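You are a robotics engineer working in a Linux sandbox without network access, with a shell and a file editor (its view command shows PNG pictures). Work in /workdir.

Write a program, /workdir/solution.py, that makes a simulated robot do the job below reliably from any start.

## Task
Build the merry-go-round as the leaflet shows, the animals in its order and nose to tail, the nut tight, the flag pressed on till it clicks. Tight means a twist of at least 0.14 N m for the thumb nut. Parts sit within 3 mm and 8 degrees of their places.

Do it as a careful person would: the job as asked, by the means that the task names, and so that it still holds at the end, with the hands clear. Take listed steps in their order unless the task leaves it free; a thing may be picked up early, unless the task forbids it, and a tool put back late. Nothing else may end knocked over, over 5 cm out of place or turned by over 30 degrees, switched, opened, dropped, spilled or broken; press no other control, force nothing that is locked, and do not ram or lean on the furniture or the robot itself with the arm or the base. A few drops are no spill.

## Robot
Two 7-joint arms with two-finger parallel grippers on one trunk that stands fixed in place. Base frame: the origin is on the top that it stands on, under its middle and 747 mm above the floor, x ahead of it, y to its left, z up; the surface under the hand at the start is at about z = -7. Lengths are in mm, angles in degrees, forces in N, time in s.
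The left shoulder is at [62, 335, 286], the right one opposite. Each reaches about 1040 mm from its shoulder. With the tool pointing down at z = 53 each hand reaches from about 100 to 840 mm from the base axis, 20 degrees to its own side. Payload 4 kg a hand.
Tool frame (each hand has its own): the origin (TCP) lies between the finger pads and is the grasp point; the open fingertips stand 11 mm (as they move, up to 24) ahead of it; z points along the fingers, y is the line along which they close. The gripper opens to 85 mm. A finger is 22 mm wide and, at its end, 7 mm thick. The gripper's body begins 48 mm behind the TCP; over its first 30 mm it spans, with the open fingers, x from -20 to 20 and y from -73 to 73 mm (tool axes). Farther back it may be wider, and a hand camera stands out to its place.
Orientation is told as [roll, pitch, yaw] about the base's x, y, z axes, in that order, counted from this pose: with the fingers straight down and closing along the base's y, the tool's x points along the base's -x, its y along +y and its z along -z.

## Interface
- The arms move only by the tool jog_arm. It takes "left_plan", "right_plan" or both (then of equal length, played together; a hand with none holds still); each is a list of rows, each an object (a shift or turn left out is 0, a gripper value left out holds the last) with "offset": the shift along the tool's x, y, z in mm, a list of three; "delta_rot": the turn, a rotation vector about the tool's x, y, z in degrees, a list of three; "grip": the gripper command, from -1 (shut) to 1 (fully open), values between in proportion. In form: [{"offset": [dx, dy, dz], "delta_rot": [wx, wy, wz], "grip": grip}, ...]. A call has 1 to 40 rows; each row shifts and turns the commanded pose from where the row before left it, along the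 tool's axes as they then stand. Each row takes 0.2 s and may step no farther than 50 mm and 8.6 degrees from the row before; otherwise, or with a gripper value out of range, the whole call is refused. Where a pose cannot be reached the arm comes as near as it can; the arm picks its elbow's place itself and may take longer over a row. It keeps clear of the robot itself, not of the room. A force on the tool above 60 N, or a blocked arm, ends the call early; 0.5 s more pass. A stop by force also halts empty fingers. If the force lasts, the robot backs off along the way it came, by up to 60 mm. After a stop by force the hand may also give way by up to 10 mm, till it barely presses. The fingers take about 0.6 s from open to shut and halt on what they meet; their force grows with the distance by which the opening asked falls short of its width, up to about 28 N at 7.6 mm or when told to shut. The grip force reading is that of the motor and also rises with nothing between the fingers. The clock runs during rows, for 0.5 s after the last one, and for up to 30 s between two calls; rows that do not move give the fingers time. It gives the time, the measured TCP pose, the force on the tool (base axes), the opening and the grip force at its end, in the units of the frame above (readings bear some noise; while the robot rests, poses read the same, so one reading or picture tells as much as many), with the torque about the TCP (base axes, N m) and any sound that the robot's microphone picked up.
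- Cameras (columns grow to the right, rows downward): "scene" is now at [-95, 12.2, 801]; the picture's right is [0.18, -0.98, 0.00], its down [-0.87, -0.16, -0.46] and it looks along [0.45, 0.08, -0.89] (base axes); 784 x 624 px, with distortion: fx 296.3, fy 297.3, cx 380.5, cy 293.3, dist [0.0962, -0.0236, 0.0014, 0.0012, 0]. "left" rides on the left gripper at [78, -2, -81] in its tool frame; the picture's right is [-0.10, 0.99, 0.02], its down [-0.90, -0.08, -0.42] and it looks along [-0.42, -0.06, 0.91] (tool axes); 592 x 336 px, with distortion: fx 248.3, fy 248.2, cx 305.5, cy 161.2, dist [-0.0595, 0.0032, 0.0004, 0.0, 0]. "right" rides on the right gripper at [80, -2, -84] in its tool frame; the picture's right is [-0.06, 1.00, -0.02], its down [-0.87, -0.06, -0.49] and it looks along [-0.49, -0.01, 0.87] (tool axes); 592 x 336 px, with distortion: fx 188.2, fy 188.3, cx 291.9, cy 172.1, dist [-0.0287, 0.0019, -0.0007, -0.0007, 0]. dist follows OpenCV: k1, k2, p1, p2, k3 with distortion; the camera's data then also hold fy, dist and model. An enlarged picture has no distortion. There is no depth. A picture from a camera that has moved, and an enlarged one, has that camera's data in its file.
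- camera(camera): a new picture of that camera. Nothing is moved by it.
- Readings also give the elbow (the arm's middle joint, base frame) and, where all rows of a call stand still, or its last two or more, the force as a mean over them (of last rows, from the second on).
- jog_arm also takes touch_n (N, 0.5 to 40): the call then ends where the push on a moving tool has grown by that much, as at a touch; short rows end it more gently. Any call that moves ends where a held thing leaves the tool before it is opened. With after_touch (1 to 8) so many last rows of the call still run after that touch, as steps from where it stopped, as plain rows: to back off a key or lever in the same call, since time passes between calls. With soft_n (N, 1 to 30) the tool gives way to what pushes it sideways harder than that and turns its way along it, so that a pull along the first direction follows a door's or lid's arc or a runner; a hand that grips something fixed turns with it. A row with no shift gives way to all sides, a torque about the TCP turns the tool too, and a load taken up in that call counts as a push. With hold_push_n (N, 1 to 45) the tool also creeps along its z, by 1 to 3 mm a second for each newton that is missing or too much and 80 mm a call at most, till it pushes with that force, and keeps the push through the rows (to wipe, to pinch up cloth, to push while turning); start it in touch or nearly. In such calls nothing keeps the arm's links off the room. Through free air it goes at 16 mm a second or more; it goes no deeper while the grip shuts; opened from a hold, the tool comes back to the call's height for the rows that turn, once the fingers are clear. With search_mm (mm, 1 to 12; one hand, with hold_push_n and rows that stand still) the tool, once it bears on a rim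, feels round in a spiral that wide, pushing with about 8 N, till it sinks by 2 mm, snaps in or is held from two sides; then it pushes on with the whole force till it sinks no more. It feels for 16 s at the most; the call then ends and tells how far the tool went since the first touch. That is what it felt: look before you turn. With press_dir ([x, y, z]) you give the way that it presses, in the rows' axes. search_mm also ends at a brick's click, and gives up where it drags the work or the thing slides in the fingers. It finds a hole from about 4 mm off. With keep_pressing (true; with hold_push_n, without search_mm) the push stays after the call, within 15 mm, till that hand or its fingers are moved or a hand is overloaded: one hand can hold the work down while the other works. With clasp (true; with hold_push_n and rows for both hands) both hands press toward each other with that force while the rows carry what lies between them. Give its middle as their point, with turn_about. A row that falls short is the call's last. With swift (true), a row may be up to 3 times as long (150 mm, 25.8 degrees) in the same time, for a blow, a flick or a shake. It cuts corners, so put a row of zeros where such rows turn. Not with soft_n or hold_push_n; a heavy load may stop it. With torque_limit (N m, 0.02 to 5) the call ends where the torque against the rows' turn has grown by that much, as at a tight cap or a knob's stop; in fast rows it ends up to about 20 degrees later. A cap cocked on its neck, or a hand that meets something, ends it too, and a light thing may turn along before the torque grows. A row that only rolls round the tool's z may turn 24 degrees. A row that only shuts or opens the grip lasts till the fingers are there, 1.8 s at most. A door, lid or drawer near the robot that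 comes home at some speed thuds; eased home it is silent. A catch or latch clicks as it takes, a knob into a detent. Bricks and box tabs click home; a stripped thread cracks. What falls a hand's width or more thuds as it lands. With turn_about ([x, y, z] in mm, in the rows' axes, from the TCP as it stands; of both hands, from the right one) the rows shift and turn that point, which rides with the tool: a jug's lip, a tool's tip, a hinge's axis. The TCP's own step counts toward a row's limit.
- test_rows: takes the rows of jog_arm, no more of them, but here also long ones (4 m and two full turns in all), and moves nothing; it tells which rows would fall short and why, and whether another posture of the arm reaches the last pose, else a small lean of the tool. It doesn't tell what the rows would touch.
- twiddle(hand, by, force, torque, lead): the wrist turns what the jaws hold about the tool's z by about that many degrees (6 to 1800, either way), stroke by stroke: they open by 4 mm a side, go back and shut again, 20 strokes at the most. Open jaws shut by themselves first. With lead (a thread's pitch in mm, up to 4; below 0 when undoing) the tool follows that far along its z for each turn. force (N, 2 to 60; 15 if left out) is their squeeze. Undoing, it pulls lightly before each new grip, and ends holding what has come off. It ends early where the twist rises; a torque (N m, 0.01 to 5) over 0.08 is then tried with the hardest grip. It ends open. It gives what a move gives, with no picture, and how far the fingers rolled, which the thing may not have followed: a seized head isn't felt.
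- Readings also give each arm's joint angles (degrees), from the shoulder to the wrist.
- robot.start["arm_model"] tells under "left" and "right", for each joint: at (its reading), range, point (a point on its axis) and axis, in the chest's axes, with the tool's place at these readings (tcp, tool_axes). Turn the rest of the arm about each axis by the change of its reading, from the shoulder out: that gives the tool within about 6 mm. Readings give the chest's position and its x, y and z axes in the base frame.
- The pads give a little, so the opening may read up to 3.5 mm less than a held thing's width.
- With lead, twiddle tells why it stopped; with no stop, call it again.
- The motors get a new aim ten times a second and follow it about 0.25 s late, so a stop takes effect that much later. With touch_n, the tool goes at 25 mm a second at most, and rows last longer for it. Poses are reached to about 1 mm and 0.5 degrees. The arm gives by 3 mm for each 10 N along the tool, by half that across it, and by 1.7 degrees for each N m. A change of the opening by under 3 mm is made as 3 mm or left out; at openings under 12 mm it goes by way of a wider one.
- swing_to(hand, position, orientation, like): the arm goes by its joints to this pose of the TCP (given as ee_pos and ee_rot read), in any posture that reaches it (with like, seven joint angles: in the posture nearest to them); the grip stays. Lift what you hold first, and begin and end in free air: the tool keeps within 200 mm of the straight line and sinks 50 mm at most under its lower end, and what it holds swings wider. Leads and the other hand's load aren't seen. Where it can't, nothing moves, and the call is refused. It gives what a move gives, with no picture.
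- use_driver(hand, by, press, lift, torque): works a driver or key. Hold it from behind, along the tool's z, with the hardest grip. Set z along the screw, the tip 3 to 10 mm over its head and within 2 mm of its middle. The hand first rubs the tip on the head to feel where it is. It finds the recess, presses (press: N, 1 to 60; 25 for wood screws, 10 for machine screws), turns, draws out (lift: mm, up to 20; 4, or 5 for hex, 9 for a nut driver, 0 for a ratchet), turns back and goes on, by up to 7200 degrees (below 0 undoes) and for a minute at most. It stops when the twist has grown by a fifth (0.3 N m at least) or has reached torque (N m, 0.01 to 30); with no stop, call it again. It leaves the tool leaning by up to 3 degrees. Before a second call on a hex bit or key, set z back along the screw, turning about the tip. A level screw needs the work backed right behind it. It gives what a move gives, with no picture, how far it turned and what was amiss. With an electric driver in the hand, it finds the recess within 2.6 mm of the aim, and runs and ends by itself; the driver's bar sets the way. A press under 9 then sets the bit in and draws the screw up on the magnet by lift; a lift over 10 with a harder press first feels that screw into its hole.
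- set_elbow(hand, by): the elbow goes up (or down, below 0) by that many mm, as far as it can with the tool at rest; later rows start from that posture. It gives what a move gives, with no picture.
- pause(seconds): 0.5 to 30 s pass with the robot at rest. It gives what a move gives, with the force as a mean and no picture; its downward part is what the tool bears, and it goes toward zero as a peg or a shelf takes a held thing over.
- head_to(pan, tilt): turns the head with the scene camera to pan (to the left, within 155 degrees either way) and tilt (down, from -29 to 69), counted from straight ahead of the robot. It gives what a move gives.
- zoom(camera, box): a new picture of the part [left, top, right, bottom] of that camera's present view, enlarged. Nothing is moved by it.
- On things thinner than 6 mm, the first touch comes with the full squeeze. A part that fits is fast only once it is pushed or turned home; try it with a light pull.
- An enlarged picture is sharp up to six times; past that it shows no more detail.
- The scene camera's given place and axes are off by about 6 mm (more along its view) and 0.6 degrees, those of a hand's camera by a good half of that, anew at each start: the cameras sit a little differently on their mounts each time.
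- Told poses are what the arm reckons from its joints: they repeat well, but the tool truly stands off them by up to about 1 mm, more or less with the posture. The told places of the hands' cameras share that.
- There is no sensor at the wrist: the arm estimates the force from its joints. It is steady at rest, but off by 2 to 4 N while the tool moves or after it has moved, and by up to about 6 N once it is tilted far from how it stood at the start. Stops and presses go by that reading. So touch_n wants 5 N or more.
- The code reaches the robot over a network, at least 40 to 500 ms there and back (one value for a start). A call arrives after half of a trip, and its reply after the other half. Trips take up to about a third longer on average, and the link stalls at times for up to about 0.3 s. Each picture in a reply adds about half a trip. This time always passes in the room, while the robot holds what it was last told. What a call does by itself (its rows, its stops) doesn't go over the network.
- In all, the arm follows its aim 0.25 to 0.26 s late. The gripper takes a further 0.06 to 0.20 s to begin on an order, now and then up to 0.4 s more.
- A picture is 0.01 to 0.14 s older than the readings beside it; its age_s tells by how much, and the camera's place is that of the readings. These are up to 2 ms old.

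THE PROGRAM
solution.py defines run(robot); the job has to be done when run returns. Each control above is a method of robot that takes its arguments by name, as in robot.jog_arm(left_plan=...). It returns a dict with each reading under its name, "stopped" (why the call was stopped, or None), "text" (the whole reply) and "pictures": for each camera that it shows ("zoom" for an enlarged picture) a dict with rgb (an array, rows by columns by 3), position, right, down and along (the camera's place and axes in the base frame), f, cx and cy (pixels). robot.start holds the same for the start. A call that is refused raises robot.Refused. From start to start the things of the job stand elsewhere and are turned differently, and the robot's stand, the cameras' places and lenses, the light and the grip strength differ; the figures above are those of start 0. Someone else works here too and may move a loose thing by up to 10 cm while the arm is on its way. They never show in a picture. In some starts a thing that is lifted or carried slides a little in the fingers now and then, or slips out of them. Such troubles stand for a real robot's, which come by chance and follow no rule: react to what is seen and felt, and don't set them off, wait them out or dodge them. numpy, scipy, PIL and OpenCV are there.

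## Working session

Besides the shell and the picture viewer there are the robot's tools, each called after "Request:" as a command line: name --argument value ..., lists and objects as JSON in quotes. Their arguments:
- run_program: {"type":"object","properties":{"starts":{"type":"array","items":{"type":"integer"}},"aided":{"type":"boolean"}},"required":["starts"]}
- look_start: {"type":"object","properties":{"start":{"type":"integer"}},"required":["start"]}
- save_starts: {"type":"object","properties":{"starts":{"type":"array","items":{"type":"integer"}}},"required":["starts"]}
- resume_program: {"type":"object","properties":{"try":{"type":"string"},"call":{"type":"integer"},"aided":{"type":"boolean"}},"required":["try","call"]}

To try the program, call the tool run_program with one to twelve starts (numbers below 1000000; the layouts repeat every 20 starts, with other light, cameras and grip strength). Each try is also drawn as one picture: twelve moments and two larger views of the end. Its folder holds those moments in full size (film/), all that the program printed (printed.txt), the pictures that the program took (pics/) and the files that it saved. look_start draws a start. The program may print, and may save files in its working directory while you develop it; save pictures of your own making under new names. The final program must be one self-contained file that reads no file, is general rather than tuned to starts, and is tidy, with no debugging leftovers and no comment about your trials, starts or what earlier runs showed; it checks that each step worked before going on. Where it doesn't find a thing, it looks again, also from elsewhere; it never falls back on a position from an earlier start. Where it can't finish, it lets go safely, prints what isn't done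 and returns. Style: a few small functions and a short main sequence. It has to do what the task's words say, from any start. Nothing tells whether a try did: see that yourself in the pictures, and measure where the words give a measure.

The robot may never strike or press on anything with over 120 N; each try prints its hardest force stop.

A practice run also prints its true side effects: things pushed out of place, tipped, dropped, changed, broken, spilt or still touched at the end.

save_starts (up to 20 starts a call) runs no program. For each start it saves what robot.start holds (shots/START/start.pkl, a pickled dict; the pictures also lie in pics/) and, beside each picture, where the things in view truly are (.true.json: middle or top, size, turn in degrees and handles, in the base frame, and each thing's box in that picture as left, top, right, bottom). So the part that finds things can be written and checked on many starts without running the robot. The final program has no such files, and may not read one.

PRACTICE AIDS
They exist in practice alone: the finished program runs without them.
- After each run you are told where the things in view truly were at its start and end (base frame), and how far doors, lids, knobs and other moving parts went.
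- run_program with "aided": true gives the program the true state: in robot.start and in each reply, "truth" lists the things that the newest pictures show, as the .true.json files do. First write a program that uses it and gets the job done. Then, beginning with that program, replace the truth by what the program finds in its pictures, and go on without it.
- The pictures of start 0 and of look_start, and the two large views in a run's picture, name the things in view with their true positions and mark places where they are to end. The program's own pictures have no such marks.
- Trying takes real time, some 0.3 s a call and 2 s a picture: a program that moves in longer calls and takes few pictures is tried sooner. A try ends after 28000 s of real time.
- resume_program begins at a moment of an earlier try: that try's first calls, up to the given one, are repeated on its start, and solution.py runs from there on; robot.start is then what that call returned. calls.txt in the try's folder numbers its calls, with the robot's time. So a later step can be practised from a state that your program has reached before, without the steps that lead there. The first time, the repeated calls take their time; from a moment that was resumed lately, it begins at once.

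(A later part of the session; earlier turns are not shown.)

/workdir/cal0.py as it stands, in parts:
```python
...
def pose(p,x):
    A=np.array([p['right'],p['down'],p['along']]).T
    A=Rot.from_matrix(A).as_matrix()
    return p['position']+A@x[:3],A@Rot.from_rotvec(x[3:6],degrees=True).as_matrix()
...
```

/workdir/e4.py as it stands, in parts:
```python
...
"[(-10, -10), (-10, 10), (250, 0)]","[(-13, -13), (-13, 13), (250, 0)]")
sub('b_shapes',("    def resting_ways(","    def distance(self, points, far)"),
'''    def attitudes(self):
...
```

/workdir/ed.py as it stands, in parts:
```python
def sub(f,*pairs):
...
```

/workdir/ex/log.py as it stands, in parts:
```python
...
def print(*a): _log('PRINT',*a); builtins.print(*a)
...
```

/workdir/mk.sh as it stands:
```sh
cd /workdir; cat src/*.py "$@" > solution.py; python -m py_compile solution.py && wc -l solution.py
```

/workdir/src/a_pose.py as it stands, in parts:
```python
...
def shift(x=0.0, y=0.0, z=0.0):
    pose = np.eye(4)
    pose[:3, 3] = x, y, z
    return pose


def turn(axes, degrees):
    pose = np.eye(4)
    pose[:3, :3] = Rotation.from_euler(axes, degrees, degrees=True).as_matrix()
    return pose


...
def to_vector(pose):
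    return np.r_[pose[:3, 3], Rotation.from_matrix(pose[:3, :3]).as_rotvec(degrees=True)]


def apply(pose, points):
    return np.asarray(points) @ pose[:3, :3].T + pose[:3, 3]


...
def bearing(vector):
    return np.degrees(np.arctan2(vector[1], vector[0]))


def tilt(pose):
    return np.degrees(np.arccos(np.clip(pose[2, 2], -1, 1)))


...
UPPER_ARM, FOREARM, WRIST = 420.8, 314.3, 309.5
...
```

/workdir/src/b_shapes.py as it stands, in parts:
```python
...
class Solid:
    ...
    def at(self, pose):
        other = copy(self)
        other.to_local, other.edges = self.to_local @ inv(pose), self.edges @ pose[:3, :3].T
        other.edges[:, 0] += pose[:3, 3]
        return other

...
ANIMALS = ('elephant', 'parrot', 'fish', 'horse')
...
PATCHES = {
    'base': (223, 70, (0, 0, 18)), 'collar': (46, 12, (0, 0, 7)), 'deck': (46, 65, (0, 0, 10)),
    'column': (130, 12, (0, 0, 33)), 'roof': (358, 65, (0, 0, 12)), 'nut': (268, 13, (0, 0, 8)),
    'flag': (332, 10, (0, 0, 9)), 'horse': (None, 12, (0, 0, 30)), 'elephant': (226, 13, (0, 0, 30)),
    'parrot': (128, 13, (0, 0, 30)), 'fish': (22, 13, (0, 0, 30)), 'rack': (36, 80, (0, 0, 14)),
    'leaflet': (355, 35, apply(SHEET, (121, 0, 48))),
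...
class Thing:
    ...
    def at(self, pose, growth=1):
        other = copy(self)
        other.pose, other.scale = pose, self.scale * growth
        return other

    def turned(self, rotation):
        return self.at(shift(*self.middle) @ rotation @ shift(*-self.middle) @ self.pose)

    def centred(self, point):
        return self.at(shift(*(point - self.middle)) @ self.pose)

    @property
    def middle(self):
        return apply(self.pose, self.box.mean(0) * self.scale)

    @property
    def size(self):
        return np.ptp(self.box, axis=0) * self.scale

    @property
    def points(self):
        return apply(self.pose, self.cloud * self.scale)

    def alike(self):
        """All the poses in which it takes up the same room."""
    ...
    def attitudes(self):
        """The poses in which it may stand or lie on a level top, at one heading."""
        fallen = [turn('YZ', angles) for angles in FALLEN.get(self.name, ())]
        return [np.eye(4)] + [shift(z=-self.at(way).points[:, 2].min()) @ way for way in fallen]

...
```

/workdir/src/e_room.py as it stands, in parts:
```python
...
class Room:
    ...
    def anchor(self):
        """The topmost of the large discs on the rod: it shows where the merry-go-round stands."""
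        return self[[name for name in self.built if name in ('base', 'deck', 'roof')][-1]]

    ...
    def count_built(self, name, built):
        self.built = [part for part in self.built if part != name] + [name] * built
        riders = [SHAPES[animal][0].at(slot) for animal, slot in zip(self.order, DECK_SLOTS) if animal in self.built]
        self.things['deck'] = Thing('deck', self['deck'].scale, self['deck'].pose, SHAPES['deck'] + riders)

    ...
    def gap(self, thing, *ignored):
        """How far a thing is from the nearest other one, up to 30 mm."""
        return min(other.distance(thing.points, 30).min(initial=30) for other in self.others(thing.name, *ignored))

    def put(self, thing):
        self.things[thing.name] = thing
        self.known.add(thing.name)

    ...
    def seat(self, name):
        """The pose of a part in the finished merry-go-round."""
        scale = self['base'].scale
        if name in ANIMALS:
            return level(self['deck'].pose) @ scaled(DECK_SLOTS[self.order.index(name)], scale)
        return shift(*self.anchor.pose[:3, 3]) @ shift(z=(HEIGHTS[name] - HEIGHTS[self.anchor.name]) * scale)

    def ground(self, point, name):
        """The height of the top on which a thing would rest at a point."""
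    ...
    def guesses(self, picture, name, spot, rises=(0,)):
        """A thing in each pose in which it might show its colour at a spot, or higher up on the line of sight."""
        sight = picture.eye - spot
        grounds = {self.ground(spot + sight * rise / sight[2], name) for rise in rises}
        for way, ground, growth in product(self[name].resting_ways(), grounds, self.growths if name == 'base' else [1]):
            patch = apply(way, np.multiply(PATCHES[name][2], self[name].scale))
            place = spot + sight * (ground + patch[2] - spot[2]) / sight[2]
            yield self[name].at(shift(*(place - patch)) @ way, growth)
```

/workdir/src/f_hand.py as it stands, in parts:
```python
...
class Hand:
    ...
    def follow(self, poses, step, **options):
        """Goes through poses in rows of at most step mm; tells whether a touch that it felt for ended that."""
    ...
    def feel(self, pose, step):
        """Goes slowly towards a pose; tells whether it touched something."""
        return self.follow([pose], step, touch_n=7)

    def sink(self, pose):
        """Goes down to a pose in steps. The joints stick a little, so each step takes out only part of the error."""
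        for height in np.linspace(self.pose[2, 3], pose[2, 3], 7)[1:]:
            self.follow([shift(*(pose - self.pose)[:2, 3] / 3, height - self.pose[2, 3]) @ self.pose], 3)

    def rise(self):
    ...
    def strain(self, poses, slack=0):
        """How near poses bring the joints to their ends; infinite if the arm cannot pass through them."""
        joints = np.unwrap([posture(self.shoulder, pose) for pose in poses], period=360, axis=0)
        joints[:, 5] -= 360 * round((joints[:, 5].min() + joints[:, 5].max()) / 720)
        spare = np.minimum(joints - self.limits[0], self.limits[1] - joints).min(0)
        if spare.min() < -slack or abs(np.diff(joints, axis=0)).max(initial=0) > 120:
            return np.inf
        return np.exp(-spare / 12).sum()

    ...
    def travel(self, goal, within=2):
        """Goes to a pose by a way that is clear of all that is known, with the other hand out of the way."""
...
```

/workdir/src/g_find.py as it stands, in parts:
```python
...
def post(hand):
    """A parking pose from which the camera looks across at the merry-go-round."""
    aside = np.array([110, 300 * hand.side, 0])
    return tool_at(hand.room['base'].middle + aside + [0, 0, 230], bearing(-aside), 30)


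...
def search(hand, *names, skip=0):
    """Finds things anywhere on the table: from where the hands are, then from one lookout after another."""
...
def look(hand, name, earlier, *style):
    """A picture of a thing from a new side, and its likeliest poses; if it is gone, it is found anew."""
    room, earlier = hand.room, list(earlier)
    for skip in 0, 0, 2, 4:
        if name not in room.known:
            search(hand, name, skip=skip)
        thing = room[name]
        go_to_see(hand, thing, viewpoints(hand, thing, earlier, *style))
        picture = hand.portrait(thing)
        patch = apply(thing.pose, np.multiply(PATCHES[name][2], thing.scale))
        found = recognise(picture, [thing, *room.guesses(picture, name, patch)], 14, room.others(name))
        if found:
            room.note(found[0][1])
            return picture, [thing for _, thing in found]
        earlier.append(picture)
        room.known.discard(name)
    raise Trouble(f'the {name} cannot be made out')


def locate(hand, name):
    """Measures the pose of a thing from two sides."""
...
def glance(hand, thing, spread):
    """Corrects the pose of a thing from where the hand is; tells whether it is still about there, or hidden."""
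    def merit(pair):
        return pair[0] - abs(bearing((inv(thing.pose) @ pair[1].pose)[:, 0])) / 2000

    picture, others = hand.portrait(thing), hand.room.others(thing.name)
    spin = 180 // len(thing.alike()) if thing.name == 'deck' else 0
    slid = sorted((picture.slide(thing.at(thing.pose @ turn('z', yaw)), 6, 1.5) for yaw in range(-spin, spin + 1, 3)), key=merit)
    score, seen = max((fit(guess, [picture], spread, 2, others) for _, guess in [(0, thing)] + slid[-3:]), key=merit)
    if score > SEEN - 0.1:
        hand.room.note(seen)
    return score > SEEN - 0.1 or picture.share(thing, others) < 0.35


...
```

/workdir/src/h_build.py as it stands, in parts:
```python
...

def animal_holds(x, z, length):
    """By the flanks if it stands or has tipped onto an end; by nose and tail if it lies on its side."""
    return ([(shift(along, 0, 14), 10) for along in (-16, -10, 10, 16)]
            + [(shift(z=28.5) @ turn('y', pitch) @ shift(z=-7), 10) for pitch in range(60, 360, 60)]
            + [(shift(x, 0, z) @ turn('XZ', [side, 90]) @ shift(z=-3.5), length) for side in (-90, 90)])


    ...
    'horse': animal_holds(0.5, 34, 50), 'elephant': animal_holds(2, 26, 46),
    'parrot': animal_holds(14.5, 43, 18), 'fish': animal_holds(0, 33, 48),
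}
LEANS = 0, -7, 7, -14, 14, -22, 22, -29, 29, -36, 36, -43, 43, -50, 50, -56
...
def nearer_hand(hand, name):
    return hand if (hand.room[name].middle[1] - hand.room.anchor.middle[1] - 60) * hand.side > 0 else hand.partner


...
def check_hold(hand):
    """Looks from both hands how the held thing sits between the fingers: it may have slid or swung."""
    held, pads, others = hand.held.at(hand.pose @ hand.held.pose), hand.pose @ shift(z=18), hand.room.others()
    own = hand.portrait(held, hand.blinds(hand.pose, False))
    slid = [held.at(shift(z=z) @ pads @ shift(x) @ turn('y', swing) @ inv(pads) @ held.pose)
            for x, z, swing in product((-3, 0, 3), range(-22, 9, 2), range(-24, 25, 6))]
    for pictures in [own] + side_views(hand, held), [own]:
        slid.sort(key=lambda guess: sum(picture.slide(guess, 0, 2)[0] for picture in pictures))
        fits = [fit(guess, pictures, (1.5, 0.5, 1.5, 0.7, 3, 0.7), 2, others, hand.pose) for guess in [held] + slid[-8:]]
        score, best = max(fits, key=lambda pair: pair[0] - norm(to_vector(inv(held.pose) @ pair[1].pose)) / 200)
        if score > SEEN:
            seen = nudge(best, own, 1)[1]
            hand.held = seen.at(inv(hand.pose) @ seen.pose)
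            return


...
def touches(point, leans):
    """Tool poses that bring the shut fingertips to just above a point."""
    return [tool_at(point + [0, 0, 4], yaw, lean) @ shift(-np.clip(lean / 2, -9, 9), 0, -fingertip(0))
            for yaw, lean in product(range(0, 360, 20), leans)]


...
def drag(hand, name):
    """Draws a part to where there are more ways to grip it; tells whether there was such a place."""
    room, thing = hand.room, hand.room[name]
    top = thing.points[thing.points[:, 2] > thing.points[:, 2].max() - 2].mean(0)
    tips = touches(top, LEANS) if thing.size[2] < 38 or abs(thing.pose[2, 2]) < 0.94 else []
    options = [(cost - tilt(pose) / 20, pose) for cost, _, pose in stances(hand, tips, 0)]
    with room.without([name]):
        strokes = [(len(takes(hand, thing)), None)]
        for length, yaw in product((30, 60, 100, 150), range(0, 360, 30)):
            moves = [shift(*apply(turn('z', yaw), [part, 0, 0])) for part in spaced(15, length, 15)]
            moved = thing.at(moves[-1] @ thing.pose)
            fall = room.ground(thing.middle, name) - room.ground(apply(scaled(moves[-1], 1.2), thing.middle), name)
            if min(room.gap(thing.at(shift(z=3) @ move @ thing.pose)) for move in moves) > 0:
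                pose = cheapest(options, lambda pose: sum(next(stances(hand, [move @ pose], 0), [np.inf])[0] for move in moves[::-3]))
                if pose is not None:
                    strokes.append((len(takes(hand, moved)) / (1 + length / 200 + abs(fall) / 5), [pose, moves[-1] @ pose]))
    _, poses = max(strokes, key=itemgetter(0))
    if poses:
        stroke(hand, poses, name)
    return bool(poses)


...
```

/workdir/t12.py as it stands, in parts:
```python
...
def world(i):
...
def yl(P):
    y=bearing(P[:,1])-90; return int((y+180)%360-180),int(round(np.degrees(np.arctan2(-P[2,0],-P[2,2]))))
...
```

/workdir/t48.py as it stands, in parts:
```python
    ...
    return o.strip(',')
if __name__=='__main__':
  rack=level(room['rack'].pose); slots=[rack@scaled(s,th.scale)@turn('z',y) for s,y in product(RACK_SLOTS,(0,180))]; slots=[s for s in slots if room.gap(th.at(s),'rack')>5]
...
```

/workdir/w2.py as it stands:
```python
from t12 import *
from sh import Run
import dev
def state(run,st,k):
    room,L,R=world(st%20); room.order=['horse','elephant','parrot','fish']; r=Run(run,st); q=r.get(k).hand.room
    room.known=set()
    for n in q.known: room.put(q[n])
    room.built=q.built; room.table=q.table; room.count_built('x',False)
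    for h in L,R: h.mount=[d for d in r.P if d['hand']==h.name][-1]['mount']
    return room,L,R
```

View /workdir/v/a.png

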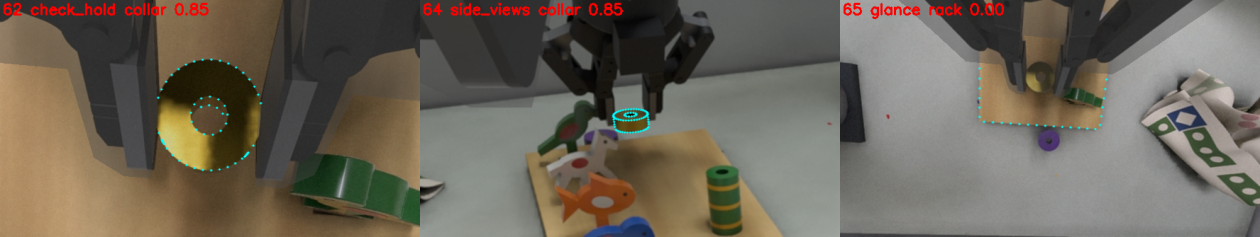

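```bash
cd /workdir && python - <<'E'
from ed import sub
sub('f_hand',
"""        spare = np.minimum(joints - self.limits[0], self.limits[1] - joints).min(0)
        if spare.min() < -slack or abs(np.diff(joints, axis=0)).max(initial=0) > 120:
            return np.inf
""","""        straighter = [0, 0, 0, 0, min(8, 4 * self.room.setbacks), 0]  # a nearly straight wrist may flip over
        spare = np.minimum(joints - self.limits[0] + straighter, self.limits[1] - joints).min(0)
        elbows = self.shoulder[1] + UPPER_ARM * np.sin(np.radians(joints[joints[:, 1] < 0, :2])).prod(1)
        walled = np.minimum(elbows - self.room.sides[0], self.room.sides[1] - elbows) < 125
        if spare.min() < -slack or walled.any() or abs(np.diff(joints, axis=0)).max(initial=0) > 120:
            return np.inf
""".replace("< 125","< 125 - 3 * slack"),
"""            self.follow([shift(*(pose - self.pose)[:2, 3] / 3, height - self.pose[2, 3]) @ self.pose], 3)
""","""            if self.feel(shift(*(pose - self.pose)[:2, 3] / 3, height - self.pose[2, 3]) @ self.pose, 3):
                break
""")
sub('h_build',
("def animal_holds(x, z, length):", "for side in (-90, 90)])"),
'''def animal_holds(x, z, width, slant=0):
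    """By the flanks if it stands or has tipped onto an end; across its outline if it lies on its side."""
    return ([(shift(along, 0, 14), 10) for along in (-16, -10, 10, 16)]
            + [(shift(z=28.5) @ turn('y', pitch) @ shift(z=-7), 10) for pitch in range(60, 360, 60)]
            + [(shift(x, 0, z) @ turn('YXZ', [slant, side, 90]) @ shift(z=-3.5), width) for side in (-90, 90)])''',
"animal_holds(14.5, 43, 18)","animal_holds(3.2, 31.4, 19, 35)",
"""key=lambda pair: pair[0] - norm(to_vector(inv(held.pose) @ pair[1].pose)) / 200)""","key=merit)",
'''it may have slid or swung."""
''','''it may have slid or swung."""
    def merit(pair):  # one picture alone is easily taken in
        return pair[0] - norm(pair[1].middle - held.middle) / (30 * len(pictures)) - tilt(inv(held.pose) @ pair[1].pose) / 200

''',
"""    top = thing.points[thing.points[:, 2] > thing.points[:, 2].max() - 2].mean(0)
    tips = touches(top, LEANS) if thing.size[2] < 38 or abs(thing.pose[2, 2]) < 0.94 else []
""","""    body = thing.points[norm((thing.points - thing.patch)[:, :2], axis=1) < 14]
    top = body[body[:, 2] > body[:, 2].max() - 2].mean(0)
    tips = touches(top, LEANS) if thing.size[2] < 38 or tilt(thing.pose) > 20 else []
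    board = max(thing.middle[1] + 1, room.anchor.middle[1] + 40)  # it lies to the left and has no model
""",
"            if min(room.gap(thing.at(shift(z=3) @ move @ thing.pose)) for move in moves) > 0:",
"            gaps = [room.gap(thing.at(shift(z=3) @ move @ thing.pose)) for move in [shift()] + moves]\n"
"            if min(gaps[1:]) > min(0, gaps[0]) and moved.middle[1] < board:")
sub('b_shapes',"""    @property
    def size(self):""","""    @property
    def patch(self):
        return apply(self.pose, np.multiply(PATCHES[self.name][2], self.scale))

    @property
    def size(self):""")
sub('e_room',"patch = apply(way, np.multiply(PATCHES[name][2], self[name].scale))","patch = self[name].at(way).patch")
sub('g_find',"""        patch = apply(thing.pose, np.multiply(PATCHES[name][2], thing.scale))
""","","room.guesses(picture, name, patch)","room.guesses(picture, name, thing.patch)")
E
cat ed.py; grep -n "def animal_holds" -A7 src/h_build.py; sed -n '1,12p' dev.py
```

```text
def sub(f,*pairs):
    p=[x for x in __import__('glob').glob('/workdir/src/*.py')+__import__('glob').glob('/workdir/ex/*.py') if f in x.split('/')[-1]]; assert len(p)==1,p; p=p[0]; s=open(p).read()
    for a,b in zip(pairs[::2],pairs[1::2]):
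        if isinstance(a,tuple):
            i=s.index(a[0]); j=s.index(a[1],i) if a[1] else len(s); s=s[:i]+b+s[j:]
        else:
            assert a in s,a; s=s.replace(a,b)
    open(p,'w').write(s)
5:def animal_holds(x, z, width, slant=0):
6-    """By the flanks if it stands or has tipped onto an end; across its outline if it lies on its side."""
7-    return ([(shift(along, 0, 14), 10) for along in (-16, -10, 10, 16)]
8-            + [(shift(z=28.5) @ turn('y', pitch) @ shift(z=-7), 10) for pitch in range(60, 360, 60)]
9-            + [(shift(x, 0, z) @ turn('YXZ', [slant, side, 90]) @ shift(z=-3.5), width) for side in (-90, 90)])for side in (-90, 90)])
10-
11-
12-def lying_hold(x, z, yaw, width):
import pickle,glob,time,sys
for f in sorted(glob.glob('/workdir/src/*.py')): exec(compile(open(f).read(),f,'exec'))
from mont import mont
np.set_printoptions(precision=2,suppress=True,linewidth=200)
class H: pass
def load(run):
    L=pickle.load(open(run+'/log.pkl','rb')); meta=L[0]; hands={}
    for n in ('left','right'):
        h=hands[n]=H(); h.name=n; h.mount=meta['mount'][n]; h.mount[:3,:3]=Rotation.from_matrix(h.mount[:3,:3]).as_matrix(); h.told=h.mount
        h.grey=np.median([p for p in L[1:] if p['hand']==n and p['tag']=='wide'][-1]['rgb'][:200,150:450].reshape(-1,3),0)
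    P=[]
    for p in L[1:]:
```

```bash
cd /workdir && python - <<'E'
from ed import sub
sub('h_build',"for side in (-90, 90)])for side in (-90, 90)])","for side in (-90, 90)])")
sub('m_main',
'''def prepare(left, right):
    """Parks the hands, calibrates their cameras, reads the leaflet and finds the parts."""
''','''def prepare(right):
    """Parks the hands, calibrates their cameras, reads the leaflet and finds the parts."""
    left = right.partner
''',
"""    left.parking, right.parking = post(left), post(right)
""","""    for name in ANIMALS:
        locate(right, name)
    left.parking, right.parking = post(left), post(right)
    return True
""",
"""    room = hand.room
    room.count_built(name, False)
""","""    room, hand = hand.room, nearer_hand(hand, name)
    room.count_built(name, False)
    if room.setbacks:
        search(nearer_hand(hand, 'rack'), 'rack', skip=2)
""",
"def attempt(hand, step, name):","def attempt(hand, step, *names):",
"step(nearer_hand(hand, name), name)","step(hand, *names)",
("""    try:
        prepare(left, right)""",None),
"""    ready = attempt(right, prepare)
    steps = [(mount, name) for name in ('collar', 'deck', *room.order, 'column', *room.order, 'roof', 'nut')]
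    steps += [(tighten, 'nut'), (mount, 'flag'), (press, 'flag')]
    while ready and steps and attempt(right, *steps[0]):
        steps.pop(0)
    for hand in left, right:
        with suppress(Trouble):
            hand.travel(hand.parking)
    print('Not done: ' + ', '.join(f'{step.__name__} {name}' for step, name in steps) if steps else 'All done.')
""")
E
cat > t51.py <<'E'
# planner coverage for fallen parts
from w2 import *
from multiprocessing import Pool
import dev
G=drag.__globals__
def job(a):
    seed,names=a; rng=np.random.default_rng(seed); n=names[seed%len(names)]; i=int(rng.integers(40))
    try: room,L,R=world(i)
    except KeyError: return f'{seed} skip'
    room.order=['horse','elephant','parrot','fish']; seq=['collar','deck',*room.order,'column','roof','nut','flag']
    if room[n].pose is None: return f'{seed} skip'
    for m in seq[:seq.index(n)]:
        room.put(room[m].at(room.seat(m)@turn('z',rng.uniform(0,360)*(m=='deck')))); room.count_built(m,True)
    th=room[n]; A=th.attitudes(); k=int(rng.choice([1,2,1,2,1,2,*range(3,len(A))])) if n in ANIMALS else int(rng.integers(len(A)))
    while True:
        u=rng.choice([0,1,rng.random()]); p=th.middle*u+room['base'].middle*(1-u)+rng.normal(0,55,3)
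        t=th.at(turn('z',rng.uniform(0,360))@A[k]); t=t.at(shift(*(p-t.middle)[:2],room.ground(p,n))@t.pose)
        if room.gap(t.at(shift(z=.5)@t.pose))>0 and (room.ground(p,n)<room.table+16 or n in ANIMALS and room.ground(p,n)>room.table+33): break
    room.put(t); o=[]; S={'done':False}
    def pick(h,n,pose,w,op): o.append(f"{h.name[0]}{yl(pose)}")
    def place(h,holder,goal,op): room.put(room[n].at(goal)); o[-1]+=f">{holder}{tilt(goal):.0f}"; S['done']=holder!='rack'
    def stroke(h,P,m):
        if m=='deck' and n!='deck': o.append('turn'); return
        t=room[m].at(P[-1]@inv(P[0])@room[m].pose); t=t.at(shift(z=room.ground(t.middle,m)-t.points[:,2].min())@t.pose); room.put(t); o.append(f'drag{h.name[0]}')
    G.update(pick=pick,place=place,stroke=stroke,locate=lambda *a:None); t0=time.time()
    for _ in range(8):
        h=nearer_hand(R,n)
        if not any(m(e,n) for m,e in product((carry,drag),(h,h.partner))):
            room.setbacks+=2; o.append('X')
            if room.setbacks>2: break
        if S['done']: break
    return f"{seed} {'ok ' if S['done'] else 'BAD'} w{i} {n} a{k} {(t.middle-room['base'].pose[:3,3]).round()} y{bearing(t.pose[:,2]):.0f} {time.time()-t0:.0f}s "+' '.join(o)
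if __name__=='__main__':
    names=sys.argv[3:] or ANIMALS
    for r in Pool(2).imap(job,[(s,names) for s in range(int(sys.argv[1]),int(sys.argv[2]))]): print(r,flush=True)
E
bash mk.sh ex/log.py; export OMP_NUM_THREADS=1; timeout 560 python t51.py 0 80 > v/mc1.txt; grep -c ok v/mc1.txt; grep BAD v/mc1.txt | cut -c1-170; grep "ok.*parrot a[12]" v/mc1.txt | head -5 | cut -c1-170
```

```text
1560 solution.py
20
1 ok  w18 parrot a1 [  31. -360.   18.] y101 334s dragr X dragr r(-44, 7)>rack90 r(129, 43)>rack0 r(5, -29)>deck0
```

```bash
cd /workdir && export OMP_NUM_THREADS=1; sed -i 's/Pool(2).imap(/Pool(2).imap_unordered(/' t51.py; timeout 2300 python t51.py 20 200 > v/mc2.txt; grep -c ok v/mc2.txt; grep BAD v/mc2.txt | cut -c1-170
```

```text
Still running in the background as job /tmp/bash_jobs.1000/55bf96e15e58 (pid 12675).
```

```bash
cd /workdir && grep -c ok v/mc2.txt; grep BAD v/mc2.txt | cut -c1-170; grep "ok.*drag" v/mc2.txt | cut -c1-150 | head -12
```

```text
53
20 BAD w35 elephant a1 [  80. -300.   18.] y168 98s X X
23 ok  w1 horse a4 [-117.   50.   21.] y-102 15s dragr r(-102, 1)>rack81 r(12, -35)>deck0
31 ok  w21 horse a6 [ 170. -327.   36.] y172 82s dragr turn r(-7, 4)>deck0
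33 ok  w35 parrot a2 [ 109. -181.   18.] y26 40s dragr turn r(-9, -36)>deck0
35 ok  w4 horse a2 [  61. -240.   20.] y-116 134s dragr dragr turn r(64, 22)>deck0
38 ok  w9 fish a1 [  16. -264.   20.] y26 101s dragr r(-153, 29)>rack0 turn r(-9, -29)>deck0
41 ok  w26 parrot a5 [ -23. -122.   13.] y84 91s dragr r(83, -35)>rack48 turn r(-177, 5)>deck0
51 ok  w15 horse a7 [  28. -118.   32.] y90 81s dragr r(89, -35)>rack78 r(-115, 25)>rack56 r(64, -18)>deck0
55 ok  w38 horse a6 [  93. -188.   36.] y-58 34s dragr r(-57, -32)>deck0
50 ok  w31 fish a4 [ 116. -491.   24.] y-152 254s dragr r(28, 20)>rack69 r(120, -31)>rack0 r(-180, 22)>deck0
61 ok  w16 parrot a2 [ -63. -286.    5.] y88 44s dragr turn r(-127, 36)>deck0
56 ok  w14 elephant a4 [-37.   1.  60.] y-54 214s dragr r(-53, 0)>rack54 r(122, -30)>rack0 X r(2, 0)>rack0 turn r(-178, 22)>deck0
64 ok  w20 elephant a6 [  38. -308.   38.] y-168 264s dragl dragl l(-167, -39)>rack79 r(-136, 17)>rack79 turn r(73, -33)>deck0
```

```bash
cd /workdir; kill -- -$(cat /tmp/bash_jobs.1000/55bf96e15e58/pid) 2>/dev/null; pkill -f t51.py; grep -c ok v/mc2.txt; grep BAD v/mc2.txt | cut -c1-170
```

```text
57
20 BAD w35 elephant a1 [  80. -300.   18.] y168 98s X X
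```

```bash
cd /workdir && export OMP_NUM_THREADS=1; timeout 560 python t51.py 300 500 flag nut collar column flag roof deck > v/mc3.txt; grep -c ok v/mc3.txt; grep BAD v/mc3.txt | cut -c1-170; bash mk.sh ex/log.py
```

```text
41
329 BAD w27 flag a1 [-80.  58.   6.] y23 80s X X
341 BAD w37 roof a0 [-37. 593.  17.] y0 16s X X
343 BAD w0 flag a6 [ 239. -111.   13.] y-124 32s X X
1560 solution.py
```

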